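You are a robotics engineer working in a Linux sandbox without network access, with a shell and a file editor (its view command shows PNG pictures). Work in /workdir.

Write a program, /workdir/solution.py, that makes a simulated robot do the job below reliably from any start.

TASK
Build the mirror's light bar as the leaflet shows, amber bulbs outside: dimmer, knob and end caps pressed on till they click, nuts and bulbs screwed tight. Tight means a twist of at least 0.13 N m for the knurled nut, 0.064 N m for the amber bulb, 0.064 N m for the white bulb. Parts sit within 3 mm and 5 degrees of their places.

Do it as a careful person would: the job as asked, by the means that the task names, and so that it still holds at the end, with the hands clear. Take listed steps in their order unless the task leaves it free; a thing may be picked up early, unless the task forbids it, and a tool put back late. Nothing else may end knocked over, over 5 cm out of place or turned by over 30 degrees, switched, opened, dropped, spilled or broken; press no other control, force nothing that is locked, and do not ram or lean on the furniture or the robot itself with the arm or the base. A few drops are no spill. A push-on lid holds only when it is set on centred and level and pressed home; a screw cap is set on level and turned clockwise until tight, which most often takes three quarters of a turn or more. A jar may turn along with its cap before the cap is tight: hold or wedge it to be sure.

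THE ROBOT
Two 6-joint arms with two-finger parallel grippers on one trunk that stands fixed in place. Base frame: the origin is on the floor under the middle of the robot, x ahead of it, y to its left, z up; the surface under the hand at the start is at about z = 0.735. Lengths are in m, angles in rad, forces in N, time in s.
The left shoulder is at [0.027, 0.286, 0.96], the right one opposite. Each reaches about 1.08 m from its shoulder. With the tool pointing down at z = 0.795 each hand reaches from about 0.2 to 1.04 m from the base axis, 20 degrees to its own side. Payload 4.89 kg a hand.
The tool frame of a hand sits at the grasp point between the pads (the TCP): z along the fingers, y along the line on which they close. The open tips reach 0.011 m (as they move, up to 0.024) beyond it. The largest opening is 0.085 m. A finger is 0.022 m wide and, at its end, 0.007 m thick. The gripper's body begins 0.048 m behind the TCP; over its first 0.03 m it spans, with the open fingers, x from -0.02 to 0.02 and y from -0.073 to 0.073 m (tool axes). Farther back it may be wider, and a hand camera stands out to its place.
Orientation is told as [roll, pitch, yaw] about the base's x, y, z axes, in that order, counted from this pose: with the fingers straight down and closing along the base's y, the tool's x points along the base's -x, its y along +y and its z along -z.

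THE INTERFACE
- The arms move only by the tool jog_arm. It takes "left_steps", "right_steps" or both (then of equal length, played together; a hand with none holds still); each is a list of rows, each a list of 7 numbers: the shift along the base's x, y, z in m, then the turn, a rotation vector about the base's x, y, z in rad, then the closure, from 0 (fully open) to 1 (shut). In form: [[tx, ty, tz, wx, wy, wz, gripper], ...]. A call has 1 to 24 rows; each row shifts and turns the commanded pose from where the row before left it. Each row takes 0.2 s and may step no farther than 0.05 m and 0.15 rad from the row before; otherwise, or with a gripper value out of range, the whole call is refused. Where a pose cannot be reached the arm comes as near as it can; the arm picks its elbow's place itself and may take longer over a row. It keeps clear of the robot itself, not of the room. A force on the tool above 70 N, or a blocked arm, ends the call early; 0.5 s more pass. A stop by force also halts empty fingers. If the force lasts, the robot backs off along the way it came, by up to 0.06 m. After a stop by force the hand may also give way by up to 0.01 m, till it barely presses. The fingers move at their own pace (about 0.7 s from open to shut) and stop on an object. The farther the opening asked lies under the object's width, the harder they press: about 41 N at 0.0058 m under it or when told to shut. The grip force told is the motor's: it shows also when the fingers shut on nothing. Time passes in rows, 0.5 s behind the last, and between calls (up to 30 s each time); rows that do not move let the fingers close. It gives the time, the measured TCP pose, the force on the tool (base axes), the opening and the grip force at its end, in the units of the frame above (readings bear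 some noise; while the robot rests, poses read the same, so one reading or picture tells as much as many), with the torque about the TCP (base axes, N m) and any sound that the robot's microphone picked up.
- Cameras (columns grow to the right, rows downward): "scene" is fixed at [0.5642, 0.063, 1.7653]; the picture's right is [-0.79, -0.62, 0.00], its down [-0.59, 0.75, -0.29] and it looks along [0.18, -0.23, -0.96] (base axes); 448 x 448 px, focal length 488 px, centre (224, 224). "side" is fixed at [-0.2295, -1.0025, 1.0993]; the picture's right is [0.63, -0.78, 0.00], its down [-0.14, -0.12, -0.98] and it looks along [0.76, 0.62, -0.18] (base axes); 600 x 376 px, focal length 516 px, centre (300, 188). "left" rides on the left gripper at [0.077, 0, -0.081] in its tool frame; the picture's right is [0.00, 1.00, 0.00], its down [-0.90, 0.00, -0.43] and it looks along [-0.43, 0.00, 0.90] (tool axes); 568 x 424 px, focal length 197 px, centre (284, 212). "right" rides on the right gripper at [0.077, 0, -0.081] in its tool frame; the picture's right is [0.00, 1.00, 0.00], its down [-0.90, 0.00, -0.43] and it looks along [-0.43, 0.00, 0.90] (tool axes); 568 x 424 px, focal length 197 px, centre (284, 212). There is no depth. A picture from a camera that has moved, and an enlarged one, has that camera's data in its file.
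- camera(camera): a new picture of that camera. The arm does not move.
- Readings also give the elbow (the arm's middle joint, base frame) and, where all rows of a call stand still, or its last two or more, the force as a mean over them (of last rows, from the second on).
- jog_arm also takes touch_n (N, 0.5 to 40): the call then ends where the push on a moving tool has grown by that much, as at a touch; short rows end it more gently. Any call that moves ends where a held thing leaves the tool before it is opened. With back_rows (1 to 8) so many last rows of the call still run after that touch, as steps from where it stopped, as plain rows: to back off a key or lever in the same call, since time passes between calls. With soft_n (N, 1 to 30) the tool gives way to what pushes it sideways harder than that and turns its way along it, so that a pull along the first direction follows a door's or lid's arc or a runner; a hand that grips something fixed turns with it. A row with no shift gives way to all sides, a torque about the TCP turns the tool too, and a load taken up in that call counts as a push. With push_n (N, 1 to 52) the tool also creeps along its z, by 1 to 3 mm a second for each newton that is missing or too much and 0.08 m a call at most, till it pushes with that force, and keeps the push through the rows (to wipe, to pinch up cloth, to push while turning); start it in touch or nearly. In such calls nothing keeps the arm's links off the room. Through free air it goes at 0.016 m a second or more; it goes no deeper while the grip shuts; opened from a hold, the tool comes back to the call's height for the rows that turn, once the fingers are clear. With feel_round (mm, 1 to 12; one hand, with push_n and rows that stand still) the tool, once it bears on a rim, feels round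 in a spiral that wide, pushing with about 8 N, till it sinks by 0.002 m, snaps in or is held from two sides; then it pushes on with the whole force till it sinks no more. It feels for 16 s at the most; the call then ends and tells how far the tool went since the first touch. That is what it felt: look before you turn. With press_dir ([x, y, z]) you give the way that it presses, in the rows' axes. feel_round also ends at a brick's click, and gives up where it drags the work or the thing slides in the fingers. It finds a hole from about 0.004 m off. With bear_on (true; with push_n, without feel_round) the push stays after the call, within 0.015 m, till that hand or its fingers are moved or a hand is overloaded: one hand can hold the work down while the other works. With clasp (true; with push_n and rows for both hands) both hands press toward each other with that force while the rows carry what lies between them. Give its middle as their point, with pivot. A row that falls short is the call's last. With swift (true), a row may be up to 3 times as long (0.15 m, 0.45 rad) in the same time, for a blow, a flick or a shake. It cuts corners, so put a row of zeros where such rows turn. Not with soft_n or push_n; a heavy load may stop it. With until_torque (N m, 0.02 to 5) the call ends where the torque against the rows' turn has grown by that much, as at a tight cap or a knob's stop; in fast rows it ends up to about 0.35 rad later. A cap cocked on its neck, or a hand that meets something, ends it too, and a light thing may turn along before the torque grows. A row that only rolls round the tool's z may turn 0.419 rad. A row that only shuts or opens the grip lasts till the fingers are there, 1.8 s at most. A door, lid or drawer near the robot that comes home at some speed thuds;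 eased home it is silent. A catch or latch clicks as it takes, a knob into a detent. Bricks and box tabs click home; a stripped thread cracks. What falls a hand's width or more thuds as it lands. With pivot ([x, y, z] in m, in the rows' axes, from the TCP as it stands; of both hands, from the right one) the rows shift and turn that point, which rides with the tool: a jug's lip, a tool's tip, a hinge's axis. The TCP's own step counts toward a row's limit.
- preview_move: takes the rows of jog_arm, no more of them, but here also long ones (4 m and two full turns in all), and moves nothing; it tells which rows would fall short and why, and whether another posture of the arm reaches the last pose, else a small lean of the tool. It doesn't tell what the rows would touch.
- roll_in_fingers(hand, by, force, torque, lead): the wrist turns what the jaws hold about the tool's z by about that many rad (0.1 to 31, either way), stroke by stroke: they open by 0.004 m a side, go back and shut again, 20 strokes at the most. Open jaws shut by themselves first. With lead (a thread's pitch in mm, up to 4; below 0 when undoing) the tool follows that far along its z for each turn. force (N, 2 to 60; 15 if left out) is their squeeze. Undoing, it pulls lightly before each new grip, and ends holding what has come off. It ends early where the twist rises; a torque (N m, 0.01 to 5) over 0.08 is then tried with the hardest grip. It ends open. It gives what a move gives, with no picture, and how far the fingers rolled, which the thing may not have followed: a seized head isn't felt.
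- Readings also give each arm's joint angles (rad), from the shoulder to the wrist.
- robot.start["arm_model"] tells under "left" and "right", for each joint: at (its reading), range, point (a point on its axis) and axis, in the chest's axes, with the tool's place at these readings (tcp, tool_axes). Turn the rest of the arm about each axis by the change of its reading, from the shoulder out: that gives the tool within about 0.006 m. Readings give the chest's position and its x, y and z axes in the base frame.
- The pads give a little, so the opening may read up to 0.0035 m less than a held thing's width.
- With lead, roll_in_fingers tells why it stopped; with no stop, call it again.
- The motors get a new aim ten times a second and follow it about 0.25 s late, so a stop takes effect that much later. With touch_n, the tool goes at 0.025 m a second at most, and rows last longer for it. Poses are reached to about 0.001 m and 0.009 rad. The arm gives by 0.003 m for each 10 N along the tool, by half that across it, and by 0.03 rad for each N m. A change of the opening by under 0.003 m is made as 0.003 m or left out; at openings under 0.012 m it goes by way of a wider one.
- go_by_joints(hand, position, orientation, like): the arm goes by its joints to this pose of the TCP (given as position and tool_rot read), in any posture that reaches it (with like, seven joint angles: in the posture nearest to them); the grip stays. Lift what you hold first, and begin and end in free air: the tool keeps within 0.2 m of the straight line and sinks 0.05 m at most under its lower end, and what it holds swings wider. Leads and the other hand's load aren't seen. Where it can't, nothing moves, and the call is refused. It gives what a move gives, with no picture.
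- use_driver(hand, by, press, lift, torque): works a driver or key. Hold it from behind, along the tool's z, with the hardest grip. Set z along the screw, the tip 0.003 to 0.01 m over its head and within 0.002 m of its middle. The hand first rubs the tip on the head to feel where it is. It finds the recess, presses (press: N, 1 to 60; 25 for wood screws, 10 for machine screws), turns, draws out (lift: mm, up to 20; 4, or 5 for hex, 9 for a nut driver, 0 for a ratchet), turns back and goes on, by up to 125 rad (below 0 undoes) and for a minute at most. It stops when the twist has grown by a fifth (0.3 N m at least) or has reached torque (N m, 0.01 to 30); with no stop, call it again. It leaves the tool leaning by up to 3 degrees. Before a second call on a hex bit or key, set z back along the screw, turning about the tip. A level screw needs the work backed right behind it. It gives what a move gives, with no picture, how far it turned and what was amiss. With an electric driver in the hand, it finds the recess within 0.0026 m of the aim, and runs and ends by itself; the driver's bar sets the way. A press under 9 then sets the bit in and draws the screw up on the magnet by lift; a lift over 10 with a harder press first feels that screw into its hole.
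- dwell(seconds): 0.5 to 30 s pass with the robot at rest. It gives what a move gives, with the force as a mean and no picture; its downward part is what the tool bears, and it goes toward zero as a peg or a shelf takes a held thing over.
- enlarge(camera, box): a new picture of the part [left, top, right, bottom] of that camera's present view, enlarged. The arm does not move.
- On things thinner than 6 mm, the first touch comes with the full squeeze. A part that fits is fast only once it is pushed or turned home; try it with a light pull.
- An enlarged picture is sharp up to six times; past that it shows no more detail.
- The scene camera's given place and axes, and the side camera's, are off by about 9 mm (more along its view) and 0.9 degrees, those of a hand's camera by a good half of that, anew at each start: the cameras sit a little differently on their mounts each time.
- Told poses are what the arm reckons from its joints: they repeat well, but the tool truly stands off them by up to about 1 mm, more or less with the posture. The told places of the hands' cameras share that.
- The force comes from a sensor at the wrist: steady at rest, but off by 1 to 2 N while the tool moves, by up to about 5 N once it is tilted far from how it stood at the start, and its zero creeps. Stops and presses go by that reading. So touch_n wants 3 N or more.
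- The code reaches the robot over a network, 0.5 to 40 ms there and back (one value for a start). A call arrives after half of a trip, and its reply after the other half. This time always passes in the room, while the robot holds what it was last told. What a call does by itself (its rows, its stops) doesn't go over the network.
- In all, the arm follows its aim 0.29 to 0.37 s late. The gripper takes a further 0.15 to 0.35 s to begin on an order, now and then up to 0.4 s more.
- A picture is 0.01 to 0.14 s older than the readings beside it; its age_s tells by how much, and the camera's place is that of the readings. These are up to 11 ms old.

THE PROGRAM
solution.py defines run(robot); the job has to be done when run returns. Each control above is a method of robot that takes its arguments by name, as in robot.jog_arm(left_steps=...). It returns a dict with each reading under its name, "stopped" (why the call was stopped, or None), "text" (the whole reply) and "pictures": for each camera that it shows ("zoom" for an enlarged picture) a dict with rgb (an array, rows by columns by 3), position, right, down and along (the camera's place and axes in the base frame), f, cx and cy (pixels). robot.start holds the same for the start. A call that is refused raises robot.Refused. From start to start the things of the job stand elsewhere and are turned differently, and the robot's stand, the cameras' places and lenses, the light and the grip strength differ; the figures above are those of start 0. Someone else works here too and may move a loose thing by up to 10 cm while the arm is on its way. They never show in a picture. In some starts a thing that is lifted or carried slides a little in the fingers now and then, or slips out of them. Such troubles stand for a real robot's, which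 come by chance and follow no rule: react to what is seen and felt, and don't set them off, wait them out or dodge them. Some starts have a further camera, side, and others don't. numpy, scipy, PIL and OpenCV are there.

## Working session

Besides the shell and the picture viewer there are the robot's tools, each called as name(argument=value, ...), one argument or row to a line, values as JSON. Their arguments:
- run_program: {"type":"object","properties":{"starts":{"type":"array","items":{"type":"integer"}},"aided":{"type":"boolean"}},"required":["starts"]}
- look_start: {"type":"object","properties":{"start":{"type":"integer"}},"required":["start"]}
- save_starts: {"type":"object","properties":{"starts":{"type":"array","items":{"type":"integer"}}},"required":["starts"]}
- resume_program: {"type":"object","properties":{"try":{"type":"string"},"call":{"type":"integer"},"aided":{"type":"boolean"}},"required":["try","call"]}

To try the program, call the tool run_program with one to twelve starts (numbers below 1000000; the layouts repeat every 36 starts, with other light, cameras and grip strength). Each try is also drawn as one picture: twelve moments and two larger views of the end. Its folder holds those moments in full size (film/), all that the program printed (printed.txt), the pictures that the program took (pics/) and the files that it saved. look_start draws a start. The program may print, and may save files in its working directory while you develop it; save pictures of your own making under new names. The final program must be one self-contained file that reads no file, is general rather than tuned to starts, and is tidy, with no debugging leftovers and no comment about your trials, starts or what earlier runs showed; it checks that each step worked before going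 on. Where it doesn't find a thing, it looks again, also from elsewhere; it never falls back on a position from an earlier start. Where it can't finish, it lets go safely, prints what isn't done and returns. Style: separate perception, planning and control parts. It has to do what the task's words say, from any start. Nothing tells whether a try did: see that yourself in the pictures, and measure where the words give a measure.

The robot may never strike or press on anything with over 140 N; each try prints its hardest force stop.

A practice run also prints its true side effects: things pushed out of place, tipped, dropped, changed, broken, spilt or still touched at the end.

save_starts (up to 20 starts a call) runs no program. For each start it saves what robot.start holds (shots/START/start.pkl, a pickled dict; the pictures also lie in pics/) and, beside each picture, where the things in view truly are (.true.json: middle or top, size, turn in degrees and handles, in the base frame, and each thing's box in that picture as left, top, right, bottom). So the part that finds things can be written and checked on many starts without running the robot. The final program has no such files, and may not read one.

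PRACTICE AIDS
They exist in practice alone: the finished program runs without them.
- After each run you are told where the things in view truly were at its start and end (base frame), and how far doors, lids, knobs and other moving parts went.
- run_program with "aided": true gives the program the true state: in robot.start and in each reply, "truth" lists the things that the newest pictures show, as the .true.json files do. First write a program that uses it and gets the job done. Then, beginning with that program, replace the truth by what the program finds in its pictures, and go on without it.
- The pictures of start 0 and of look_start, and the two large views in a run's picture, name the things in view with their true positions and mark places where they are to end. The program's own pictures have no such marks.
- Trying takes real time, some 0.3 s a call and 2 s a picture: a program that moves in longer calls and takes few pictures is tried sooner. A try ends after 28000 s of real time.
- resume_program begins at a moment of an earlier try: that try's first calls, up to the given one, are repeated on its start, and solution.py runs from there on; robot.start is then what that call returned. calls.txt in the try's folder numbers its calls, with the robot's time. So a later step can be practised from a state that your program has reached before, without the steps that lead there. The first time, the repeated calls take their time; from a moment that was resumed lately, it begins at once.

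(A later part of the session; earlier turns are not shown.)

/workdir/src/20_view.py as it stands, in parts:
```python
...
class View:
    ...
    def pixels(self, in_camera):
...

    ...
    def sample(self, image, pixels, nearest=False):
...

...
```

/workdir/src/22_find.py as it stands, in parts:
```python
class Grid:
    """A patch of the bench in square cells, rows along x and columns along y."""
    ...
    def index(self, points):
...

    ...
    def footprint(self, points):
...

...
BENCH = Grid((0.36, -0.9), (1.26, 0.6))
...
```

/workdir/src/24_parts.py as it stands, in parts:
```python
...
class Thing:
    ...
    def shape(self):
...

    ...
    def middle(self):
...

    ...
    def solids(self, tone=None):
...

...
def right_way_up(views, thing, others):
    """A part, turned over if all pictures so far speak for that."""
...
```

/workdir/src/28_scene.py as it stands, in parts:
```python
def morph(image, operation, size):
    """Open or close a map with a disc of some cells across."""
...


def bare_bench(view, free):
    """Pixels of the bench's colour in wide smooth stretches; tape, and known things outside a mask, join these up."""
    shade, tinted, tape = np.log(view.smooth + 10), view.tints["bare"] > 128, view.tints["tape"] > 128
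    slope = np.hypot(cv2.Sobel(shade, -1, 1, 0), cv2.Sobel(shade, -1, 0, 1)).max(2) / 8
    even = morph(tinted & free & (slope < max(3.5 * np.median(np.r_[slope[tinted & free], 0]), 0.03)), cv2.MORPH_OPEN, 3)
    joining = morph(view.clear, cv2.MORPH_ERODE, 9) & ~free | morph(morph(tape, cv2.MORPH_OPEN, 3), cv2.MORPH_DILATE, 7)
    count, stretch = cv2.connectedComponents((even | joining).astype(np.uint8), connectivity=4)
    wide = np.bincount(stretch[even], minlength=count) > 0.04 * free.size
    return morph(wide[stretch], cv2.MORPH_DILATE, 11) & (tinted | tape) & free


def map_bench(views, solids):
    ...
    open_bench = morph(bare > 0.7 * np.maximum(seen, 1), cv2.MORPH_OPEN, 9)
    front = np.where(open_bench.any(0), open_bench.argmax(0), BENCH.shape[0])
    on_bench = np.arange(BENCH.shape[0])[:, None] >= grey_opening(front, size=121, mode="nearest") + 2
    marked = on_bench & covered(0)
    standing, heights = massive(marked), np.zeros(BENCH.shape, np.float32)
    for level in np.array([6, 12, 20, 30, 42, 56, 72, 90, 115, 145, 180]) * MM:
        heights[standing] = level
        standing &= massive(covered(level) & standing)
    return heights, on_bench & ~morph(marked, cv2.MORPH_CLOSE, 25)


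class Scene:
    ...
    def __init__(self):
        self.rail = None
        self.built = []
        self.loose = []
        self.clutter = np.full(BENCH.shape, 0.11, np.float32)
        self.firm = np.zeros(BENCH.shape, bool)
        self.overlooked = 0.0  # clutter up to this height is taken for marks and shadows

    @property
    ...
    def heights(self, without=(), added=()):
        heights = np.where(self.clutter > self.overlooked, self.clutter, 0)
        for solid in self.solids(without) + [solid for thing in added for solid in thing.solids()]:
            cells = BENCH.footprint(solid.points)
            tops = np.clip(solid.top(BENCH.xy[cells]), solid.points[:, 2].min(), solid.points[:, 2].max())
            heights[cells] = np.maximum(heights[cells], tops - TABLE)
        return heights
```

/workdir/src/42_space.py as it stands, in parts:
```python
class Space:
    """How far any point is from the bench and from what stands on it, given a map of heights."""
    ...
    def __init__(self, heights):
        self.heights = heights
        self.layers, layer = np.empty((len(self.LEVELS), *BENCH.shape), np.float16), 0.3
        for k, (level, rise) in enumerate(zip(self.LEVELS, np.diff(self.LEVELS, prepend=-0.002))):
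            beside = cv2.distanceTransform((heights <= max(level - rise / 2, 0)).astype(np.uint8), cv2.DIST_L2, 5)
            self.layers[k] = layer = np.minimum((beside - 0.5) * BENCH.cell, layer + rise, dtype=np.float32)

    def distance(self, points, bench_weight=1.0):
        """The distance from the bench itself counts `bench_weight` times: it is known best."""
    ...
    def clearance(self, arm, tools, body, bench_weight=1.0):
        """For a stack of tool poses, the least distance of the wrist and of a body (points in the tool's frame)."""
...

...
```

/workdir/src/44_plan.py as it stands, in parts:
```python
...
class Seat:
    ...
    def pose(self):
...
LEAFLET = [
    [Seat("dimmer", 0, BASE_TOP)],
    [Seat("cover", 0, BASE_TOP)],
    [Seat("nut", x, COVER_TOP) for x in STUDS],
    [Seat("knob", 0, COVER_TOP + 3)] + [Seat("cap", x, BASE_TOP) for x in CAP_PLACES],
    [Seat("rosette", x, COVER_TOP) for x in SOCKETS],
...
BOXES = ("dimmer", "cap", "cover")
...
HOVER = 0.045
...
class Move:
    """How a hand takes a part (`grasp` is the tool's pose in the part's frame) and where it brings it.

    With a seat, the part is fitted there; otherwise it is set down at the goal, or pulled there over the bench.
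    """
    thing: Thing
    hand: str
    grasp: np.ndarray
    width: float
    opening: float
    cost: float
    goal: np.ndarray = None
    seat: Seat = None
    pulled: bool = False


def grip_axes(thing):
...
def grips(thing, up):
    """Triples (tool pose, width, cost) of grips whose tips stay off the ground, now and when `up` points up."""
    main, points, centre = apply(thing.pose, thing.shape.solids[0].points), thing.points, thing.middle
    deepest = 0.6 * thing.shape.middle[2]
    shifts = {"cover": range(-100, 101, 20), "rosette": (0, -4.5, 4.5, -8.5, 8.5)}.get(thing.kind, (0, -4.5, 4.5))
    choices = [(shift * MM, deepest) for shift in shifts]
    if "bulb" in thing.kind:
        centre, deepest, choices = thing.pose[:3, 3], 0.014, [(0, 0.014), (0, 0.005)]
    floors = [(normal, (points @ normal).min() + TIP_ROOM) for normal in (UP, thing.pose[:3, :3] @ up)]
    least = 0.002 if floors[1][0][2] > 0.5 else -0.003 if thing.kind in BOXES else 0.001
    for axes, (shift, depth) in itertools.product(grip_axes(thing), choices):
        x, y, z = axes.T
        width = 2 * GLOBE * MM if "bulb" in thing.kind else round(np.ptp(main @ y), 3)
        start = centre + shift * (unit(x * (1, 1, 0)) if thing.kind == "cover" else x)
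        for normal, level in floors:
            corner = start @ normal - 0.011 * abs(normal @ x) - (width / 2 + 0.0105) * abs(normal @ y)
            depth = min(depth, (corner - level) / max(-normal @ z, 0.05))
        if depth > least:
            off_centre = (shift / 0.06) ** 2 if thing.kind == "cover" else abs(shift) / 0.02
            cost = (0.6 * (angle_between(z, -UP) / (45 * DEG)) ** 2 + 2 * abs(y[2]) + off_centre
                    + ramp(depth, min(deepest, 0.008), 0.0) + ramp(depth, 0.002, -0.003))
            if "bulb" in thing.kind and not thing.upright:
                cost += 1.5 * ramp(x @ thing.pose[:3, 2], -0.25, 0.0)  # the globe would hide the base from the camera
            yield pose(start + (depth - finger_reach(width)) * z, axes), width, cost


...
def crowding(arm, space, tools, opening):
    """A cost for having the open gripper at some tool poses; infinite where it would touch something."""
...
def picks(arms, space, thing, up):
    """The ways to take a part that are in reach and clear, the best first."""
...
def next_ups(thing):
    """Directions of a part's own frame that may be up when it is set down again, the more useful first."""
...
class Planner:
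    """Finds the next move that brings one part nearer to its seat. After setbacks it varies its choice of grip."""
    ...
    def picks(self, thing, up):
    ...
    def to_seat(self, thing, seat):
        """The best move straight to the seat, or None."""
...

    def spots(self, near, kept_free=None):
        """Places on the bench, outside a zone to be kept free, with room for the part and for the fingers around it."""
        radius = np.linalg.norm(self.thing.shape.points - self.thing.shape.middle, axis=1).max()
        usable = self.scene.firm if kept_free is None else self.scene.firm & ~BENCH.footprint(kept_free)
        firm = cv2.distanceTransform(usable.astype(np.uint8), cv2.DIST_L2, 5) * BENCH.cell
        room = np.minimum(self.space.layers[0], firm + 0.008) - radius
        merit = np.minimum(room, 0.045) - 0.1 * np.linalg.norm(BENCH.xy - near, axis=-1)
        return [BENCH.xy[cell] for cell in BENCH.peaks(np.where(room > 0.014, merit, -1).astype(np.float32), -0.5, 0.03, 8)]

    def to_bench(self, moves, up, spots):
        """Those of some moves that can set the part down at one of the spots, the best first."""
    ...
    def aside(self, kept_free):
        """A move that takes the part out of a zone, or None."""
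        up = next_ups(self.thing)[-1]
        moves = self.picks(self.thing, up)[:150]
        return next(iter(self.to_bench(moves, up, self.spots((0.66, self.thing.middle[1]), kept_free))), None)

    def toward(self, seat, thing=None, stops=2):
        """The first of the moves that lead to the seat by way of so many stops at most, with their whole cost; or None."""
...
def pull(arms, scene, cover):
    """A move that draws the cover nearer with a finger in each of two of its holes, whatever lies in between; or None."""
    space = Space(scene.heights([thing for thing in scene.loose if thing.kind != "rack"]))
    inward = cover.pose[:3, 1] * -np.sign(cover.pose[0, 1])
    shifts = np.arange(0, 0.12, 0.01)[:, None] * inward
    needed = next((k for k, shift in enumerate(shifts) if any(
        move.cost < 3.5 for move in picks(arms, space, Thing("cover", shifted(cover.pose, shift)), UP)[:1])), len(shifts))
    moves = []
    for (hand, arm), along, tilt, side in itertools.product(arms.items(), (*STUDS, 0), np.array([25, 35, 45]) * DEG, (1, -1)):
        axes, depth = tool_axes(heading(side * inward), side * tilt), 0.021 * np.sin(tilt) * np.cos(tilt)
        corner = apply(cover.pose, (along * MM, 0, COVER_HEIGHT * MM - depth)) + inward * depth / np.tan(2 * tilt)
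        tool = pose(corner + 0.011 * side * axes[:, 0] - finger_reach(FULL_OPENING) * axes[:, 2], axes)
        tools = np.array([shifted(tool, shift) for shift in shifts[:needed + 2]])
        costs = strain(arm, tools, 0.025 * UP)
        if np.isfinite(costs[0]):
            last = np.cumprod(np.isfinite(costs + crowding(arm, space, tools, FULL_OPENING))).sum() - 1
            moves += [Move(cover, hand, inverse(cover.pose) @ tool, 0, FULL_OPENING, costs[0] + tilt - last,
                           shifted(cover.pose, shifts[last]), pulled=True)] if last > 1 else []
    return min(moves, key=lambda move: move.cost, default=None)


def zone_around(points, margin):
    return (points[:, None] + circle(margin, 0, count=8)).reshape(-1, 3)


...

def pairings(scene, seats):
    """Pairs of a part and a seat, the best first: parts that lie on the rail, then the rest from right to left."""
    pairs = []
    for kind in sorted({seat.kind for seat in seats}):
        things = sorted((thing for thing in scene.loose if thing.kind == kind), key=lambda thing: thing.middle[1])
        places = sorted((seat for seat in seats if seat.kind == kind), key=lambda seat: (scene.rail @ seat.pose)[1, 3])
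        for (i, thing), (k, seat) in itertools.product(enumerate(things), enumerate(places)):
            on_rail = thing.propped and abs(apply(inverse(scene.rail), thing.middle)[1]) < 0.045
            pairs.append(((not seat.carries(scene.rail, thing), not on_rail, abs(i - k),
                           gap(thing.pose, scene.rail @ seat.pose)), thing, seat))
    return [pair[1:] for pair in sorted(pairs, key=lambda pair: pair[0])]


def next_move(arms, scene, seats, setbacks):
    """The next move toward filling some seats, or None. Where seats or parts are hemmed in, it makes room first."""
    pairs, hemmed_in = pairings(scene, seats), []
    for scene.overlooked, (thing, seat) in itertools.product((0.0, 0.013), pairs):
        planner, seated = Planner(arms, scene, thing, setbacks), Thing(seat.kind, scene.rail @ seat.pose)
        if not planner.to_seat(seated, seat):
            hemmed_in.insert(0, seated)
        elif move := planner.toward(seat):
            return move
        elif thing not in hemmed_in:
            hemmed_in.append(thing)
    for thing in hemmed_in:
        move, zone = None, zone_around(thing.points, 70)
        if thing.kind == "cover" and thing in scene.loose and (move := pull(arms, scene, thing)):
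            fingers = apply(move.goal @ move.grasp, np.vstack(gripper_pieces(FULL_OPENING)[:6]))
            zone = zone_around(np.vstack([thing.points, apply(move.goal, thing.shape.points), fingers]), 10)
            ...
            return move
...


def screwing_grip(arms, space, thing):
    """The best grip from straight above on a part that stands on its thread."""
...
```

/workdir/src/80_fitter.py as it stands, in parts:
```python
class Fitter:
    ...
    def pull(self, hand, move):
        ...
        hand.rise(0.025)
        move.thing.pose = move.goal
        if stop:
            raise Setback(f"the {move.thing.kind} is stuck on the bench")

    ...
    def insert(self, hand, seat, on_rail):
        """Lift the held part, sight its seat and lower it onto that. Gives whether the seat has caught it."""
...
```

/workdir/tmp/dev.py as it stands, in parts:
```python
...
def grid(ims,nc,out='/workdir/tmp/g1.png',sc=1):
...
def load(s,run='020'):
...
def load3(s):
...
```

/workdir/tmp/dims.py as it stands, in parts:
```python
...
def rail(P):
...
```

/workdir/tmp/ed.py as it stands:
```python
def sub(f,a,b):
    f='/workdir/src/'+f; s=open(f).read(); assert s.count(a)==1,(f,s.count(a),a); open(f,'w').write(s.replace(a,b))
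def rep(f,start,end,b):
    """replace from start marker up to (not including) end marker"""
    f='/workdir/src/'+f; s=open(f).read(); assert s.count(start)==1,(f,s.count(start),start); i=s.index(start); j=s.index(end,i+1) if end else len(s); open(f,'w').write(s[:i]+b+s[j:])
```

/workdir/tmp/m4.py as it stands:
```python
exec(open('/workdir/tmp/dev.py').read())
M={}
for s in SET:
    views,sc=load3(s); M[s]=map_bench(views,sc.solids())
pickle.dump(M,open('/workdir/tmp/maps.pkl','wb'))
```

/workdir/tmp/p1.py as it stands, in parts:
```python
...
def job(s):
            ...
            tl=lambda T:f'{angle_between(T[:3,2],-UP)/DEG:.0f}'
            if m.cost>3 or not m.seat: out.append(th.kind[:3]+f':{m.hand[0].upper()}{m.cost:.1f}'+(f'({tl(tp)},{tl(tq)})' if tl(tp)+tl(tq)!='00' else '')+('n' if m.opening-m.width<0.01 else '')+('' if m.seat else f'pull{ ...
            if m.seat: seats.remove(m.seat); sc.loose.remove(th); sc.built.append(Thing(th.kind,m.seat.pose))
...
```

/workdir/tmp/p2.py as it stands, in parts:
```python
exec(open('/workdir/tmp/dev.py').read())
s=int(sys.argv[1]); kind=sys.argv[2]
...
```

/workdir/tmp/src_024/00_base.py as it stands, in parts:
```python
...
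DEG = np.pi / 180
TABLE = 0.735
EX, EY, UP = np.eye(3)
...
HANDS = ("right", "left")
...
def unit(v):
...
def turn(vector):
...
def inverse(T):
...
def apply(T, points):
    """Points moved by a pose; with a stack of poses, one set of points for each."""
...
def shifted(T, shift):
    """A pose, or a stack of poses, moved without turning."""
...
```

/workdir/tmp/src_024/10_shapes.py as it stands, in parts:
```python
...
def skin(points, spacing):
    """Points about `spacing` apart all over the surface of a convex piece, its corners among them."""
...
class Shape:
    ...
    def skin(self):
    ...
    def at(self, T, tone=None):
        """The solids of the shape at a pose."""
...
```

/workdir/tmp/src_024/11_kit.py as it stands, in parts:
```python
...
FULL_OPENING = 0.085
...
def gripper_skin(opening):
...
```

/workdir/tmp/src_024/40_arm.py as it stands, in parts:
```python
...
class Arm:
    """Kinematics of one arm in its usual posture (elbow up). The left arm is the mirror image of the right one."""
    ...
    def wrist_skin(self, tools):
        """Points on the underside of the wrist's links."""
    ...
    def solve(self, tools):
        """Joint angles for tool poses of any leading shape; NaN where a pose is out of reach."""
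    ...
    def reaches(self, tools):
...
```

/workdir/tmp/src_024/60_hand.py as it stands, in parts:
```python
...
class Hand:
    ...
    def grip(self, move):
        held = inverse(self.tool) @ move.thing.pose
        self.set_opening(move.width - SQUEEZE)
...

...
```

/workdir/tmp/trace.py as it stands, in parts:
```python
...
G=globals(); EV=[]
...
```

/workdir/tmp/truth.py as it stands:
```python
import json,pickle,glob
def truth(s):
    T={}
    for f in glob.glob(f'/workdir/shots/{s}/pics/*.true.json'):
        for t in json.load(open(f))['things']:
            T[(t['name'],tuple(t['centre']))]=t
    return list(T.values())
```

View /workdir/tmp/g1.png

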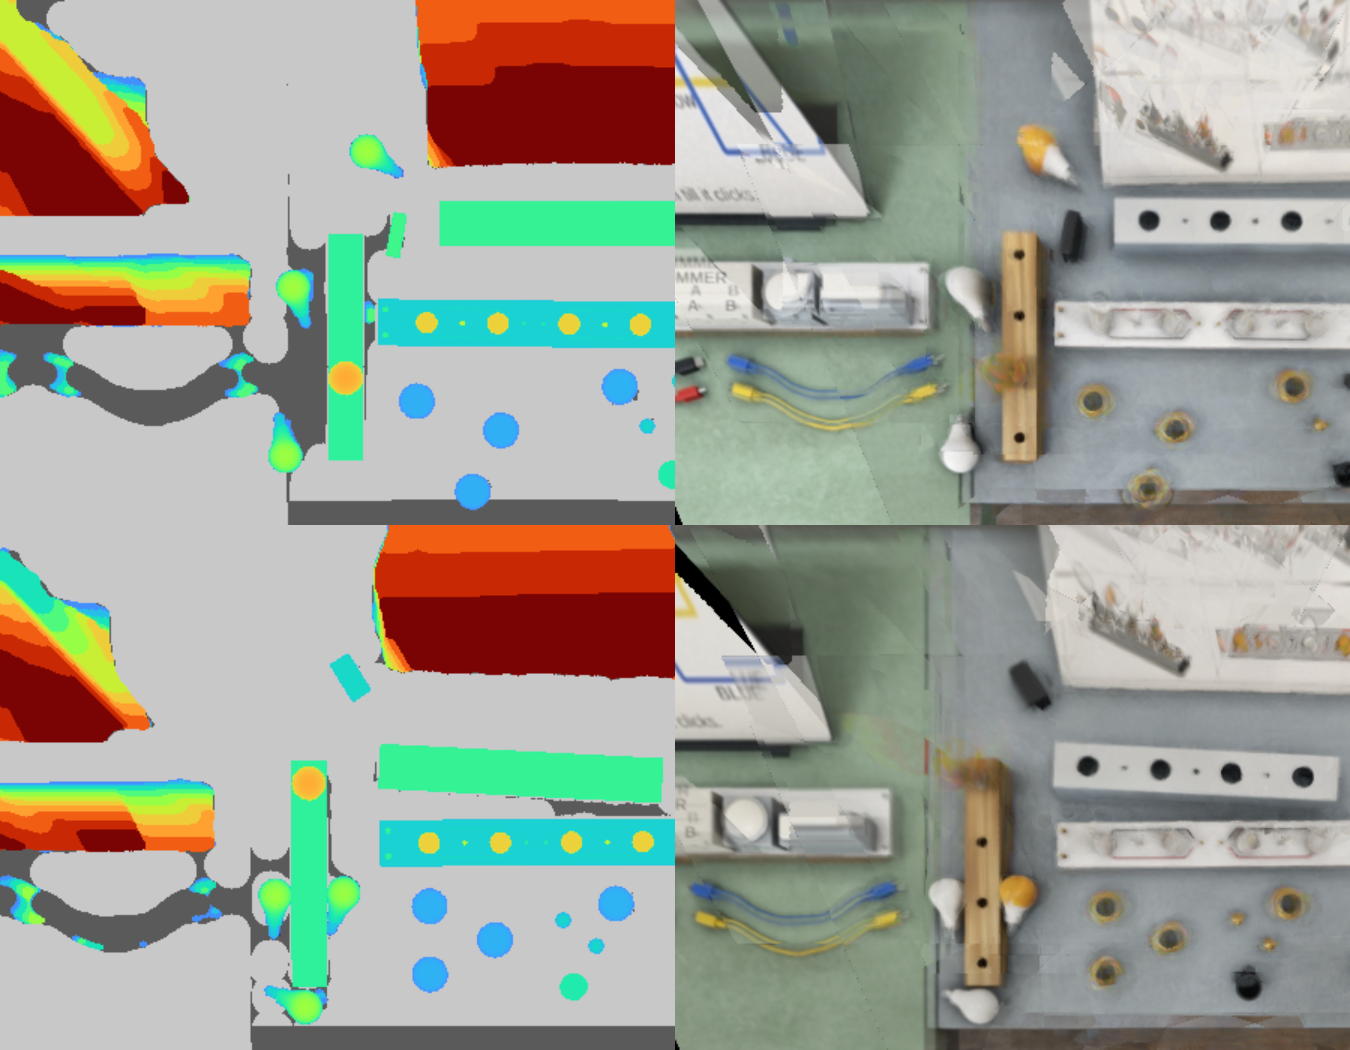

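```bash
cd /workdir && cat > tmp/m7.py <<'EOF'
exec(open('/workdir/tmp/dev.py').read())
views,sc=load3(15); ims=[]
def mean_mos(z,G):
    st=np.zeros((*G.shape,3)); n=np.zeros(G.shape)
    for v in views:
        px=G.pixels(v,TABLE+z); m=v.sample(v.clear,px,nearest=True)>0; st+=v.sample(v.smooth,px)*m[...,None]; n+=m
    return (st/np.maximum(n,1)[...,None]).astype(np.uint8)[::-1,::-1]
for G,zs in((Grid((0.82,0.22),(0.98,0.62),0.001),(0.03,0.04,0.05,0.06,0.07,0.08)),(Grid((0.74,-0.9),(0.98,-0.5),0.001),(0.02,0.04,0.06,0.08,0.1,0.12))):
    for z in zs:
        im=mean_mos(z,G).copy(); cv2.putText(im,str(z),(3,14),0,0.5,(255,0,0),2); ims.append(im)
grid(ims,3)
EOF
python3 tmp/m7.py
```

```text
(no output)
```

View /workdir/tmp/g1.png

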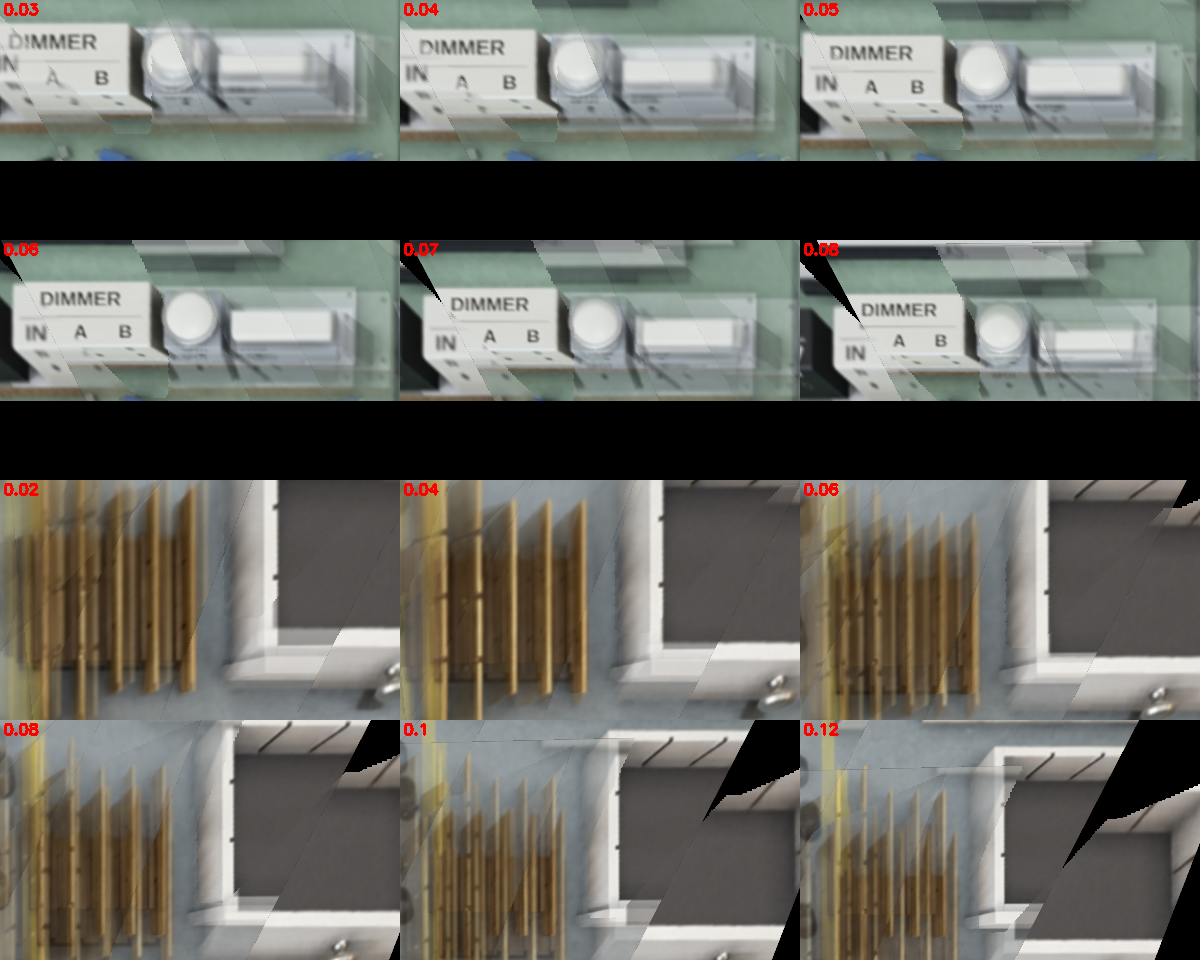

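```bash
cd /workdir && python3 - <<'EOF'
exec(open('/workdir/tmp/ed.py').read())
sub('28_scene.py','''    return heights, on_bench & ~morph(marked, cv2.MORPH_CLOSE, 25)
''','''    widths = 2 * BENCH.cell * cv2.dilate(distance_to(heights == 0), np.ones((81, 81)))
    heights = np.minimum(heights, 1.15 * widths)  # what stands firmly is hardly taller than it is wide
    return heights, on_bench & ~morph(marked, cv2.MORPH_CLOSE, 25)
''')
sub('28_scene.py','''def bare_bench(''','''def distance_to(cells):
    """For each cell of a map, how many cells away the nearest of some cells is."""
    return cv2.distanceTransform((~cells).astype(np.uint8), cv2.DIST_L2, 5)


def bare_bench(''')
sub('42_space.py','cv2.distanceTransform((heights <= max(level - rise / 2, 0)).astype(np.uint8), cv2.DIST_L2, 5)','distance_to(heights > max(level - rise / 2, 0))')
sub('44_plan.py','cv2.distanceTransform(usable.astype(np.uint8), cv2.DIST_L2, 5) * BENCH.cell','distance_to(~usable) * BENCH.cell')
EOF
python3 tmp/m4.py && python3 tmp/p1.py; python3 - <<'EOF'
import pickle,numpy as np
M=pickle.load(open('/workdir/tmp/maps.pkl','rb'))
for s,(h,f) in M.items(): print(s,[round(float(h[(slice(230,300)),j].max()),3) for j in (590,620,650,700)],end='; ')
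EOF
```

```text
0 25s dim:R3.4(45,45)> cap:R5.0(45,45)> amb:L0.0(0,1)> cap:R4.5(45,45)> whi:L4.1(37,36)
5 27s dim:R3.4(45,45)> cap:R6.5> cap:R4.9(53,37)> kno:R2.5(12,12)> amb:L0.8(37,37)> cap:R6.5(45,45)> whi:L3.9(18,69)
9 28s dim:R3.4(45,45)> cap:R6.9(12,12)> cap:L6.9> cap:R5.0(45,45)> cap:R4.9(53,37)> amb:R3.4(48,38)
10 30s dim:R4.8> dim:R3.3(45,45)> cap:L3.1(25,25)> cap:R6.3> cap:R5.0(45,45)> whi:L3.4(0,71)n amb:L5.2(41,38)>
12 27s dim:R7.1(37,53)> nut:R2.2(12,12)> cap:R4.9(53,37)> cap:R6.8(12,12)> cap:L4.7(45,45)>
15 29s dim:R3.7(45,45)> nut:R0.2(12,12)> cov:R-1.6(25,25)pull0.02 cap:R5.5(45,45)> cap:L9.0(12,12)n> cap:L5.1(53,37)> amb:L3.9(37,34)> amb:L4.8(22,19)n> whi:L3.1(30,57)
16 35s dim:R3.5(45,45)> kno:R0.8(12,12)> sle:R0.2(12,12)> cov:R-2.6(25,25)pull0.04 cap:R0.3> cov:R-2.5(25,25)pull0.04 cap:L6.2> cap:R4.5(53,37)> cap:R6.7> cap:R5.0(45,45)> amb:L5.0(30,69)
21 23s dim:R3.3(45,45)> cap:R6.9> cap:R4.9(53,37)> FAIL['cap'] whi:L3.1(28,69) amb:R3.3(28,66)
26 22s dim:R4.9> dim:R3.4(45,45)>
32 26s dim:R3.3(37,53)> cap:R8.3(12,12)> cap:R5.8(45,45)> whi:L3.5(37,38)
33 30s dim:R3.4(45,45)> cap:L8.5(25,25)> cap:R6.9> cap:R5.1(53,37)> cap:L5.7(53,37)>
34 26s dim:R4.9> dim:R3.4(45,45)> cap:R7.1> cap:L7.8(25,25)> cap:R5.0(45,45)> cap:L4.9(53,37)>
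0 [0.114, 0.114, 0.112, 0.107]; 5 [0.113, 0.113, 0.113, 0.11]; 9 [0.0, 0.0, 0.111, 0.111]; 10 [0.11, 0.112, 0.112, 0.11]; 12 [0.0, 0.0, 0.115, 0.18]; 15 [0.115, 0.09, 0.115, 0.12]; 16 [0.0, 0.0, 0.112, 0.112]; 21 [0.0, 0.11, 0.11, 0.11]; 26 [0.0, 0.179, 0.18, 0.18]; 32 [0.0, 0.0, 0.115, 0.115]; 33 [0.0, 0.0, 0.072, 0.18]; 34 [0.158, 0.18, 0.18, 0.18]; 
```

```bash
cd /workdir && cat > tmp/p3.py <<'EOF'
exec(open('/workdir/tmp/dev.py').read())
s=21; F=pickle.load(open('/workdir/tmp/found.pkl','rb'))[s]; t=[Thing(*a) for a in F if a[0]=='cap' and a[1][0,3]>1][0]
st=pickle.load(open(f'shots/{s}/start.pkl','rb')); arms={h:Arm(st,h) for h in HANDS}
print(arms['left'].limits.T, arms['left'].base, st['arm_model']['left']['range'])
TILTS=np.r_[np.arange(-64,65,8)]*DEG
sp=Space(np.zeros(BENCH.shape,np.float32))
for tool,w,c in grips(t,next_ups(t)[-1]):
    off=(tool[:3,3]-t.middle)@tool[:3,0]
    if abs(off)>0.001: continue
    for h,a in arms.items():
        q=a.solve(tool)
        if np.isfinite(q[0]): print(h,w,tool[:3,2].round(2),'camup',tool[2,0].round(2),q.round(2),'hover',a.reaches(shifted(tool,HOVER*UP)),'clear',sp.clearance(a,tool[None],gripper_skin(w+0.007),5).round(3),'wrist z',(a.wrist_skin(tool)[:,2].min()-TABLE).round(3))
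EOF
python3 tmp/p3.py; python3 - <<'EOF'
import sys; sys.path.insert(0,'/workdir/tmp')
import json,glob,numpy as np
print(open('/workdir/tmp/truth.py').read())
EOF
```

```text
[[-2.8171 -1.5081  0.1849 -1.0019  0.4    -2.9743]
 [ 2.8671  1.8548  2.7623  4.6648  2.7416  2.9743]] [0.06   0.4199 0.9601] [[-2.96706, 2.96706], [-1.65806, 1.95477], [0.0, 0.0], [0.03491, 2.86234], [-1.15192, 4.76475], [-2.96706, 2.96706], [-3.05433, 3.05433]]
import json,pickle,glob
def truth(s):
    T={}
    for f in glob.glob(f'/workdir/shots/{s}/pics/*.true.json'):
        for t in json.load(open(f))['things']:
            T[(t['name'],tuple(t['centre']))]=t
    return list(T.values())
```

```bash
cd /workdir && cat > tmp/p3.py <<'EOF'
exec(open('/workdir/tmp/dev.py').read())
s=21; F=pickle.load(open('/workdir/tmp/found.pkl','rb'))[s]; t=[Thing(*a) for a in F if a[0]=='cap' and a[1][0,3]>1][0]
st=pickle.load(open(f'shots/{s}/start.pkl','rb')); arms={h:Arm(st,h) for h in HANDS}
a=arms['left']; print(a.upper,a.fore,a.offset,a.link,a.tool,t.pose)
TILTS=np.r_[np.arange(-60,61,15)]*DEG
sp=Space(np.zeros(BENCH.shape,np.float32))
for tool,w,c in grips(t,UP*0+t.pose[2,:3]):
    off=(tool[:3,3]-t.middle)@tool[:3,0]
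    if abs(off)>0.001 or tool[0,2]<-0.01: continue
    lim=a.limits; a.limits=np.array([[-9,9]]*6); q=a.solve(tool); a.limits=lim
    print(w,tool[:3,2].round(2),'camup',tool[2,0].round(2),q.round(2),'clear',sp.clearance(a,tool[None],gripper_skin(w+0.007),5).round(3),'wrist z',(a.wrist_skin(tool)[:,2].min()-TABLE).round(3))
print(next_ups(t), len(list(grips(t,next_ups(t)[-1]))))
EOF
python3 tmp/p3.py
```

```text
0.4249786524634135 0.3919303605693459 0.13398201868676063 0.09996842448758315 0.2420059923763897 [[ 0.8502  0.      0.5265  1.0482]
 [ 0.5265  0.     -0.8502  0.1434]
 [-0.      1.     -0.      0.7434]
 [ 0.      0.      0.      1.    ]]
0.058 [ 0.14 -0.22 -0.97] camup -0.26 [nan nan nan nan nan nan] clear [0.017] wrist z 0.186
0.058 [-0. -0. -1.] camup -0.0 [nan nan nan nan nan nan] clear [0.017] wrist z 0.208
0.058 [-0. -0. -1.] camup 0.0 [nan nan nan nan nan nan] clear [0.017] wrist z 0.208
0.058 [ 0.14 -0.22 -0.97] camup 0.26 [nan nan nan nan nan nan] clear [0.017] wrist z 0.186
0.028 [-0.  0. -1.] camup 0.0 [nan nan nan nan nan nan] clear [0.012] wrist z 0.213
0.028 [ 0.22  0.14 -0.97] camup 0.26 [nan nan nan nan nan nan] clear [0.011] wrist z 0.187
0.028 [ 0.22  0.14 -0.97] camup -0.26 [nan nan nan nan nan nan] clear [0.011] wrist z 0.187
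0.028 [-0.  0. -1.] camup 0.0 [nan nan nan nan nan nan] clear [0.012] wrist z 0.213
[array([0., 0., 1.]), array([-0.,  1., -0.])] 60
```

```bash
cd /workdir && python3 - <<'EOF'
exec(open('/workdir/tmp/ed.py').read())
rep('44_plan.py','''def zone_around(''','''def pairings(''','''def headroom(arms, move):
    """A map of the level up to which things may stand without being in the way of a move."""
    start, shift = move.thing.pose, (move.goal - move.thing.pose)[:3, 3]
    places = [shifted(start, share * shift) for share in np.linspace(0, 1, 12)] if move.pulled else [move.goal] * bool(move.seat)
    tools = np.array([start] + places) @ move.grasp
    points = np.vstack([*apply(tools, gripper_skin(round(move.opening, 3))), *arms[move.hand].wrist_skin(tools),
                        *(apply(place, move.thing.shape.skin) for place in places)])
    levels = np.full(BENCH.shape, np.inf, np.float32)
    np.minimum.at(levels, BENCH.index(points), points[:, 2] - 0.006)
    return cv2.erode(levels, cv2.getStructuringElement(cv2.MORPH_ELLIPSE, (11, 11)))


def make_room(arms, scene, thing, seat):
    """Plan a part's move as if its small neighbours were gone. Gives a move that takes one out of its way, if need be."""
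    cleared = copy.copy(scene)
    cleared.loose = [other for other in scene.loose if other is thing or other.kind in ("rack", "cover")]
    move = Planner(arms, cleared, thing).toward(seat) or (pull(arms, cleared, thing) if thing.kind == "cover" else None)
    if not move:
        return None
    levels = headroom(arms, move)
    skins = {other: apply(other.pose, other.shape.skin) for other in scene.loose if other not in cleared.loose}
    in_the_way = [other for other, skin in skins.items() if np.any(skin[:, 2] > levels[BENCH.index(skin)])]
    asides = (Planner(arms, scene, other).aside(levels < TABLE + 0.06) for other in in_the_way)
    return next(filter(None, asides), move if move.pulled else None)


''')
rep('44_plan.py','''def next_move(''','''def screwing_grip(''','''def next_move(arms, scene, seats, setbacks):
    """The next move toward filling some seats, or None. Where seats or parts are hemmed in, it makes room first."""
    pairs = pairings(scene, seats)
    for scene.wary in (True, False):
        for thing, seat in pairs:
            planner = Planner(arms, scene, thing, setbacks)
            if planner.to_seat(Thing(seat.kind, scene.rail @ seat.pose), seat) and (move := planner.toward(seat)):
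                return move
        for thing, seat in pairs:
            if move := make_room(arms, scene, thing, seat):
                return move
    return None


''')
sub('44_plan.py','''    def spots(self, near, kept_free=None):
        """Places on the bench, outside a zone to be kept free, with room for the part and for the fingers around it."""''','''    def spots(self, near, kept_free=False):
        """Places on the bench, outside cells to be kept free, with room for the part and for the fingers around it."""''')
sub('44_plan.py','''        usable = self.scene.firm if kept_free is None else self.scene.firm & ~BENCH.footprint(kept_free)
        firm = distance_to(~usable) * BENCH.cell
''','''        firm = distance_to(~self.scene.firm | kept_free) * BENCH.cell
''')
sub('44_plan.py','''A move that takes the part out of a zone, or None.''','''A move that takes the part off some cells, or None.''')
sub('44_plan.py','''with a finger in each of two of its holes, whatever lies in between; or None."""
    space = Space(scene.heights([thing for thing in scene.loose if thing.kind != "rack"]))''','''with a finger in each of two of its holes; or None."""
    space = Space(scene.heights([cover]))''')
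sub('44_plan.py','shifts[:needed + 2]','shifts[:needed + 3]')
sub('44_plan.py','if last > 1 else []','if last > 2 else []')
sub('28_scene.py','''        self.overlooked = 0.0  # clutter up to this height is taken for marks and shadows
''','''        self.wary = True  # whether the clutter is taken to be as high as it could be, or only as high as is likely
''')
sub('28_scene.py','np.where(self.clutter > self.overlooked, self.clutter, 0)','self.clutter * (1 if self.wary else np.float32(0.62) * (self.clutter > 0.013))')
sub('80_fitter.py','''        move.thing.pose = move.goal
        if stop:''','''        move.thing.pose = shifted(move.goal, -0.01 * unit((move.goal - move.thing.pose)[:3, 3]))  # the fingers' play in the holes
        if stop:''')
EOF
grep -n "def skin" -A12 src/10_shapes.py | head -40; python3 tmp/p1.py
```

```text
53:def skin(points, spacing):
54-    """Points about `spacing` apart all over the surface of a convex piece, its corners among them."""
55-    hull = ConvexHull(points)
56-    cloud = [points[hull.vertices]]
57-    for triangle in points[hull.simplices]:
58-        n = int(np.linalg.norm(triangle - np.roll(triangle, 1, 0), axis=1).max() / spacing * 2) + 1
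59-        cloud.append(np.array([(i, j, n - i - j) for i in range(n + 1) for j in range(n + 1 - i)]) @ triangle / n)
60-    cloud = np.vstack(cloud)
61-    return cloud[np.unique(np.round(cloud / spacing), axis=0, return_index=True)[1]]
62-
63-
64-# Tones: how a piece stands out from what is behind it.
65-PLAIN, DARK, PALE, YELLOW, BLUISH = 0, 1, -1, 2, -2
--
145:    def skin(self):
146-        return np.vstack([skin(solid.points, 0.008) for solid in self.solids])
147-
148-    def at(self, T, tone=None):
149-        """The solids of the shape at a pose."""
150-        return [solid.moved(T, tone) for solid in self.solids]
0 25s dim:R3.4(45,45)> cap:R5.0(45,45)> FAIL['cap'] whi:L4.1(37,36)
5 28s dim:R3.4(45,45)> cap:R6.5> cap:R4.9(53,37)> kno:R2.5(12,12)> amb:L0.8(37,37)> cap:R6.5(45,45)> whi:L3.9(18,69)
9 25s dim:R3.4(45,45)> cap:R6.9(12,12)> cap:L6.9> cap:R5.0(45,45)> cap:R4.9(53,37)> amb:R3.4(48,38)
10 28s dim:R4.8> dim:R3.3(45,45)> cap:L3.1(25,25)> cap:R6.3> cap:R5.0(45,45)> whi:L3.4(0,71)n amb:L5.2(41,38)>
12 30s dim:R7.1(37,53)> nut:R2.2(12,12)> cap:R4.9(53,37)> cap:R6.8(12,12)> cap:L4.7(45,45)>
15 27s dim:R3.7(45,45)> cov:R-2.6(25,25)pull0.03 cap:R5.5(45,45)> cap:L9.0(12,12)n> cap:L5.1(53,37)> amb:L3.9(37,34)> amb:L4.8(22,19)n> whi:L3.1(30,57)
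16 32s dim:R3.5(45,45)> sle:R0.2(12,12)> cov:R-2.6(25,25)pull0.04 cap:R0.3> kno:R0.8(12,12)> cov:R-3.5(25,25)pull0.05 cap:R6.9(37,53)> cap:L6.2> cap:R4.5(53,37)> amb:L5.0(30,69)
21 24s dim:R3.3(45,45)> cap:R6.9> cap:R4.9(53,37)> FAIL['cap'] whi:L3.1(28,69) amb:L3.3(28,66)
26 24s dim:R4.9> dim:R3.4(45,45)>
32 29s dim:R3.3(37,53)> cap:R8.3(12,12)> cap:R5.8(45,45)> whi:L3.5(37,38)
33 32s dim:R3.4(45,45)> cap:L8.5(25,25)> cap:R6.9> cap:R5.1(53,37)> cap:L5.7(53,37)>
34 28s dim:R4.9> dim:R3.4(45,45)> cap:R7.1> cap:L7.8(25,25)> cap:R5.0(45,45)> cap:L4.9(53,37)>
```

```bash
cd /workdir && cat > tmp/p4.py <<'EOF'
exec(open('/workdir/tmp/dev.py').read())
def debug(arms,sc,seats):
    for sc.wary in (True,False):
      for thing,seat in pairings(sc,seats):
        cl=copy.copy(sc); cl.loose=[o for o in sc.loose if o is thing or o.kind in('rack','cover')]
        P=Planner(arms,cl,thing); m=P.toward(seat)
        print(sc.wary,thing.kind,thing.middle.round(3),seat,'picks',[len(P.picks(thing,up)) for up in next_ups(thing)],'seat free',bool(Planner(arms,sc,thing).to_seat(Thing(seat.kind,sc.rail@seat.pose),seat)),'cleared',m and (round(m.cost,1),m.hand,m.seat,m.goal[:2,3].round(3)))
        if m:
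            L=headroom(arms,m)
            for o in sc.loose:
                sk=apply(o.pose,o.shape.skin)
                if o not in cl.loose and np.any(sk[:,2]>L[BENCH.index(sk)]):
                    Q=Planner(arms,sc,o); print('    blocker',o.kind,o.middle.round(3),len(Q.picks(o,next_ups(o)[-1])),len(Q.spots((0.66,o.middle[1]),L<TABLE+0.06)),bool(Q.aside(L<TABLE+0.06)))
if 'p4.py' in sys.argv[0]:
  s=int(sys.argv[1])
  views,sc=load3(s); sc.clutter,sc.firm=pickle.load(open('tmp/maps.pkl','rb'))[s]
  for t in sc.loose: t.pose=right_way_up(views,t,sc.solids([t])).pose
  st=pickle.load(open(f'shots/{s}/start.pkl','rb')); arms={h:Arm(st,h) for h in HANDS}
  for step in LEAFLET:
    seats=list(step)
    while seats:
        m=next_move(arms,sc,seats,0)
        if m is None: debug(arms,sc,seats); sys.exit()
        if m.seat: seats.remove(m.seat); sc.loose.remove(m.thing); sc.built.append(Thing(m.thing.kind,m.seat.pose))
        else: m.thing.pose=m.goal
EOF
python3 tmp/p4.py 0 & python3 tmp/p4.py 21; wait
```

```text
True cap [ 0.656 -0.049  0.743] the cap at +198 mm picks [74, 135] seat free False cleared (np.float64(4.5), 'right', None, array([ 0.664, -0.064]))
False cap [ 0.656 -0.049  0.743] the cap at +198 mm picks [74, 135] seat free False cleared (np.float64(4.5), 'right', None, array([ 0.664, -0.064]))
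True cap [1.056 0.132 0.743] the cap at +198 mm picks [0, 0] seat free True cleared None
False cap [1.056 0.132 0.743] the cap at +198 mm picks [2, 0] seat free True cleared None
```

```bash
cd /workdir && python3 - <<'EOF'
exec(open('/workdir/tmp/ed.py').read())
rep('44_plan.py','''def make_room(''','''def pairings(''','''def make_room(arms, scene, thing, seat):
    """Plan for a part as if its small neighbours were gone. Gives a move that takes one out of its way, if need be."""
    cleared = copy.copy(scene)
    cleared.loose = [other for other in scene.loose if other is thing or other.kind in ("rack", "cover")]
    planner = Planner(arms, cleared, thing)
    first = planner.toward(seat) or (pull(arms, cleared, thing) if thing.kind == "cover" else None)
    last = planner.to_seat(Thing(seat.kind, scene.rail @ seat.pose), seat)
    if not (first and last):
        return None
    levels = np.minimum(headroom(arms, first), headroom(arms, last))
    skins = {other: apply(other.pose, other.shape.skin) for other in scene.loose if other not in cleared.loose}
    in_the_way = [other for other, skin in skins.items() if np.any(skin[:, 2] > levels[BENCH.index(skin)])]
    asides = (Planner(arms, scene, other).aside(levels < TABLE + 0.06) for other in in_the_way)
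    return next(filter(None, asides), first if first.pulled else None)


''')
EOF
cat > tmp/p3.py <<'EOF'
exec(open('/workdir/tmp/dev.py').read())
s=21; views,sc=load3(s); sc.clutter,sc.firm=pickle.load(open('tmp/maps.pkl','rb'))[s]
t=[t for t in sc.loose if t.kind=='cap' and t.middle[0]>1][0]
st=pickle.load(open(f'shots/{s}/start.pkl','rb')); arms={h:Arm(st,h) for h in HANDS}
sc.loose=[o for o in sc.loose if o is t or o.kind=='rack']; sc.wary=False
TILTS=np.r_[np.arange(-65,66,5)]*DEG
sp=Space(sc.heights([t]))
for tool,w,c in grips(t,t.pose[2,:3]):
  for h,a in arms.items():
    q=a.solve(tool)
    if np.isnan(q[0]): continue
    b=apply(tool,gripper_skin(w+0.007)); ws=a.wrist_skin(tool); d1=sp.distance(b,5); d2=sp.distance(ws,5)
    print(h,w,round(c,1),tool[:3,2].round(2),'camup',tool[2,0].round(2),'elbow',q[2].round(2),a.reaches(shifted(tool,HOVER*UP)),'body',d1.min().round(3),b[d1.argmin()].round(2),'wrist',d2.min().round(3),ws[d2.argmin()].round(2))
EOF
python3 tmp/p3.py
```

```text
left 0.058 2.0 [ 0.46 -0.74 -0.5 ] camup -0.87 elbow 0.23 True body -0.145 [1.   0.26 0.71] wrist -0.001 [0.86 0.36 0.77]
left 0.058 1.8 [ 0.43 -0.7  -0.57] camup -0.82 elbow 0.26 True body -0.086 [1.   0.26 0.72] wrist -0.001 [0.86 0.48 0.8 ]
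left 0.058 1.6 [ 0.4  -0.65 -0.64] camup -0.77 elbow 0.22 True body -0.025 [1.   0.26 0.73] wrist 0.002 [0.87 0.43 0.81]
left 0.058 1.6 [ 0.4  -0.65 -0.64] camup 0.77 elbow 0.22 True body 0.014 [1.09 0.16 0.74] wrist 0.002 [0.87 0.43 0.81]
left 0.058 1.8 [ 0.43 -0.7  -0.57] camup 0.82 elbow 0.26 True body 0.013 [1.09 0.15 0.74] wrist -0.001 [0.86 0.48 0.8 ]
left 0.058 2.0 [ 0.46 -0.74 -0.5 ] camup 0.87 elbow 0.23 True body 0.013 [1.09 0.15 0.74] wrist -0.001 [0.86 0.36 0.77]
```

```bash
cd /workdir && python3 - <<'EOF'
exec(open('/workdir/tmp/ed.py').read())
rep('44_plan.py','''def headroom(''','''def pairings(''','''def fetch(arms, scene, thing):
    """A move that brings a part nearer by a grip that is askew, so that the closing fingers turn it; or None."""
    planner, space, up, moves = Planner(arms, scene, thing), Space(scene.heights()), next_ups(thing)[-1], []
    for skew in np.array([15, -15, 30, -30, 45, -45]) * DEG:
        turned = Thing(thing.kind, pose(thing.middle, turn(UP * skew)) @ pose(-thing.middle) @ thing.pose)
        for move in [move for move in planner.picks(turned, up) if move.width < 0.05][:25]:
            extra = crowding(arms[move.hand], space, (turned.pose @ move.grasp)[None], FULL_OPENING)[0] + 2 * abs(skew)
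            moves += [replace(move, opening=FULL_OPENING, cost=move.cost + extra)] * bool(np.isfinite(extra))
    for move in planner.to_bench(moves, up, planner.spots((0.66, thing.middle[1]))):
        askew = inverse(thing.pose) @ move.thing.pose
        return replace(move, thing=thing, grasp=askew @ move.grasp, askew=askew)
    return None


def bring_nearer(arms, scene, thing):
    return (pull if thing.kind == "cover" else fetch)(arms, scene, thing)


def headroom(arms, move):
    """A map of the level up to which things may stand without being in the way of a move."""
    start, shift = move.thing.pose, (move.goal - move.thing.pose)[:3, 3]
    places = [shifted(start, share * shift) for share in np.linspace(0, 1, 12)] if move.pulled else [move.goal] * bool(move.seat)
    tools = np.array([start] + places) @ move.grasp
    points = np.vstack([*apply(tools, gripper_skin(round(move.opening, 3))), *arms[move.hand].wrist_skin(tools),
                        *(apply(place, move.thing.shape.skin) for place in places)])
    levels = np.full(BENCH.shape, np.inf, np.float32)
    np.minimum.at(levels, BENCH.index(points), points[:, 2] - 0.006)
    return cv2.erode(levels, cv2.getStructuringElement(cv2.MORPH_ELLIPSE, (11, 11)))


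def make_room(arms, scene, thing, seat):
    """Plan for a part as if its small neighbours were gone. Gives a move that takes one out of its way, or None."""
    cleared = copy.copy(scene)
    cleared.loose = [other for other in scene.loose if other is thing or other.kind in ("rack", "cover")]
    planner = Planner(arms, cleared, thing)
    moves = list(filter(None, [planner.toward(seat) or bring_nearer(arms, cleared, thing), planner.at_seat(seat)]))
    if not moves:
        return None
    levels = np.min([headroom(arms, move) for move in moves], 0)
    skins = {other: apply(other.pose, other.shape.skin) for other in scene.loose if other not in cleared.loose}
    in_the_way = [other for other, skin in skins.items() if np.any(skin[:, 2] > levels[BENCH.index(skin)])]
    return next(filter(None, (Planner(arms, scene, other).aside(levels < TABLE + 0.06) for other in in_the_way)), None)


''')
rep('44_plan.py','''def next_move(''','''def screwing_grip(''','''def next_move(arms, scene, seats, setbacks):
    """The next move toward filling some seats, or None. Where seats or parts are hemmed in, it makes room first."""
    pairs = pairings(scene, seats)
    for scene.wary in (True, False):
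        stuck = []
        for thing, seat in pairs:
            planner = Planner(arms, scene, thing, setbacks)
            if planner.at_seat(seat):
                if move := planner.toward(seat):
                    return move
                stuck.append(thing)
        for thing, seat in pairs:
            if move := make_room(arms, scene, thing, seat) or thing in stuck and bring_nearer(arms, scene, thing):
                return move
    return None


''')
sub('44_plan.py','''    def spots(self,''','''    def at_seat(self, seat):
        """The best way to hold a part at its seat, or None if there is no room for that."""
        return self.to_seat(Thing(seat.kind, self.scene.rail @ seat.pose), seat)

    def spots(self,''')
sub('44_plan.py','''    pulled: bool = False
''','''    pulled: bool = False
    askew: np.ndarray = field(default_factory=pose)  # how the closing fingers turn the part, in its own frame
''')
sub('44_plan.py','''    shifts = {"cover": range(-100, 101, 20), "rosette": (0, -4.5, 4.5, -8.5, 8.5)}.get(thing.kind, (0, -4.5, 4.5))
''','''    low = thing.kind == "rosette" or (thing.kind in BOXES and not thing.upright and thing.pose[2, :3] @ up > 0.5)
    shifts = range(-100, 101, 20) if thing.kind == "cover" else (0, -4.5, 4.5) + (-8.5, 8.5) * bool(low)
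''')
sub('60_hand.py','held = inverse(self.tool) @ move.thing.pose','held = inverse(self.tool) @ move.thing.pose @ move.askew')
EOF
sed -i "s/('n' if m.opening-m.width<0.01 else '')/('n' if m.opening-m.width<0.01 else '')+(f'skew{np.linalg.norm(turn_vector(m.askew))\/DEG:.0f}' if m.opening==FULL_OPENING else '')/" tmp/p1.py; python3 tmp/p1.py
```

```text
0 27s dim:R3.4(45,45)> cap:R5.0(45,45)> amb:L0.0(0,1)> cap:R4.5(45,45)> whi:L4.1(37,36)
5 30s dim:R3.4(45,45)> cap:R6.5> cap:R4.9(53,37)> kno:R2.5(12,12)> amb:L0.8(37,37)> cap:R6.5(45,45)> whi:L3.9(18,69)
9 29s dim:R3.4(45,45)> cap:R6.9(12,12)> cap:L6.9> cap:R5.0(45,45)> cap:R4.9(53,37)> amb:R3.4(48,38)
10 32s dim:R4.8> dim:R3.3(45,45)> cap:L3.1(25,25)> cap:R6.3> cap:R5.0(45,45)> whi:L3.4(0,71)n amb:L5.2(41,38)>
12 31s dim:R7.1(37,53)> nut:R2.2(12,12)> cap:R4.9(53,37)> cap:R6.8(12,12)> cap:L4.7(45,45)>
15 26s dim:R3.7(45,45)> cov:R-2.6(25,25)skew0pull0.03 cap:R5.5(45,45)> cap:L9.0(12,12)n> cap:L5.1(53,37)> amb:L3.9(37,34)> amb:L4.8(22,19)n> whi:L3.1(30,57)
16 32s dim:R3.5(45,45)> sle:R0.2(12,12)> cov:R-2.6(25,25)skew0pull0.04 cap:R0.3> kno:R0.8(12,12)> cov:R-3.5(25,25)skew0pull0.05 cap:R6.9(37,53)> cap:L6.2> cap:R4.5(53,37)> amb:L5.0(30,69)
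21 25s dim:R3.3(45,45)> cap:R6.9> cap:R4.9(53,37)> cap:L3.9(37,37)skew30> cap:L5.0(45,45)> whi:L3.1(28,69) amb:L3.3(28,66)
26 23s dim:R4.9> dim:R3.4(45,45)>
32 25s dim:R3.3(37,53)> cap:R8.3(12,12)> cap:R5.8(45,45)> whi:L3.5(37,38)
33 31s dim:R3.4(45,45)> cap:L8.5(25,25)> cap:R6.9> cap:R5.1(53,37)> cap:L5.7(53,37)>
34 28s dim:R4.9> dim:R3.4(45,45)> cap:R7.1> cap:L7.8(25,25)> cap:R5.0(45,45)> cap:L4.9(53,37)>
```

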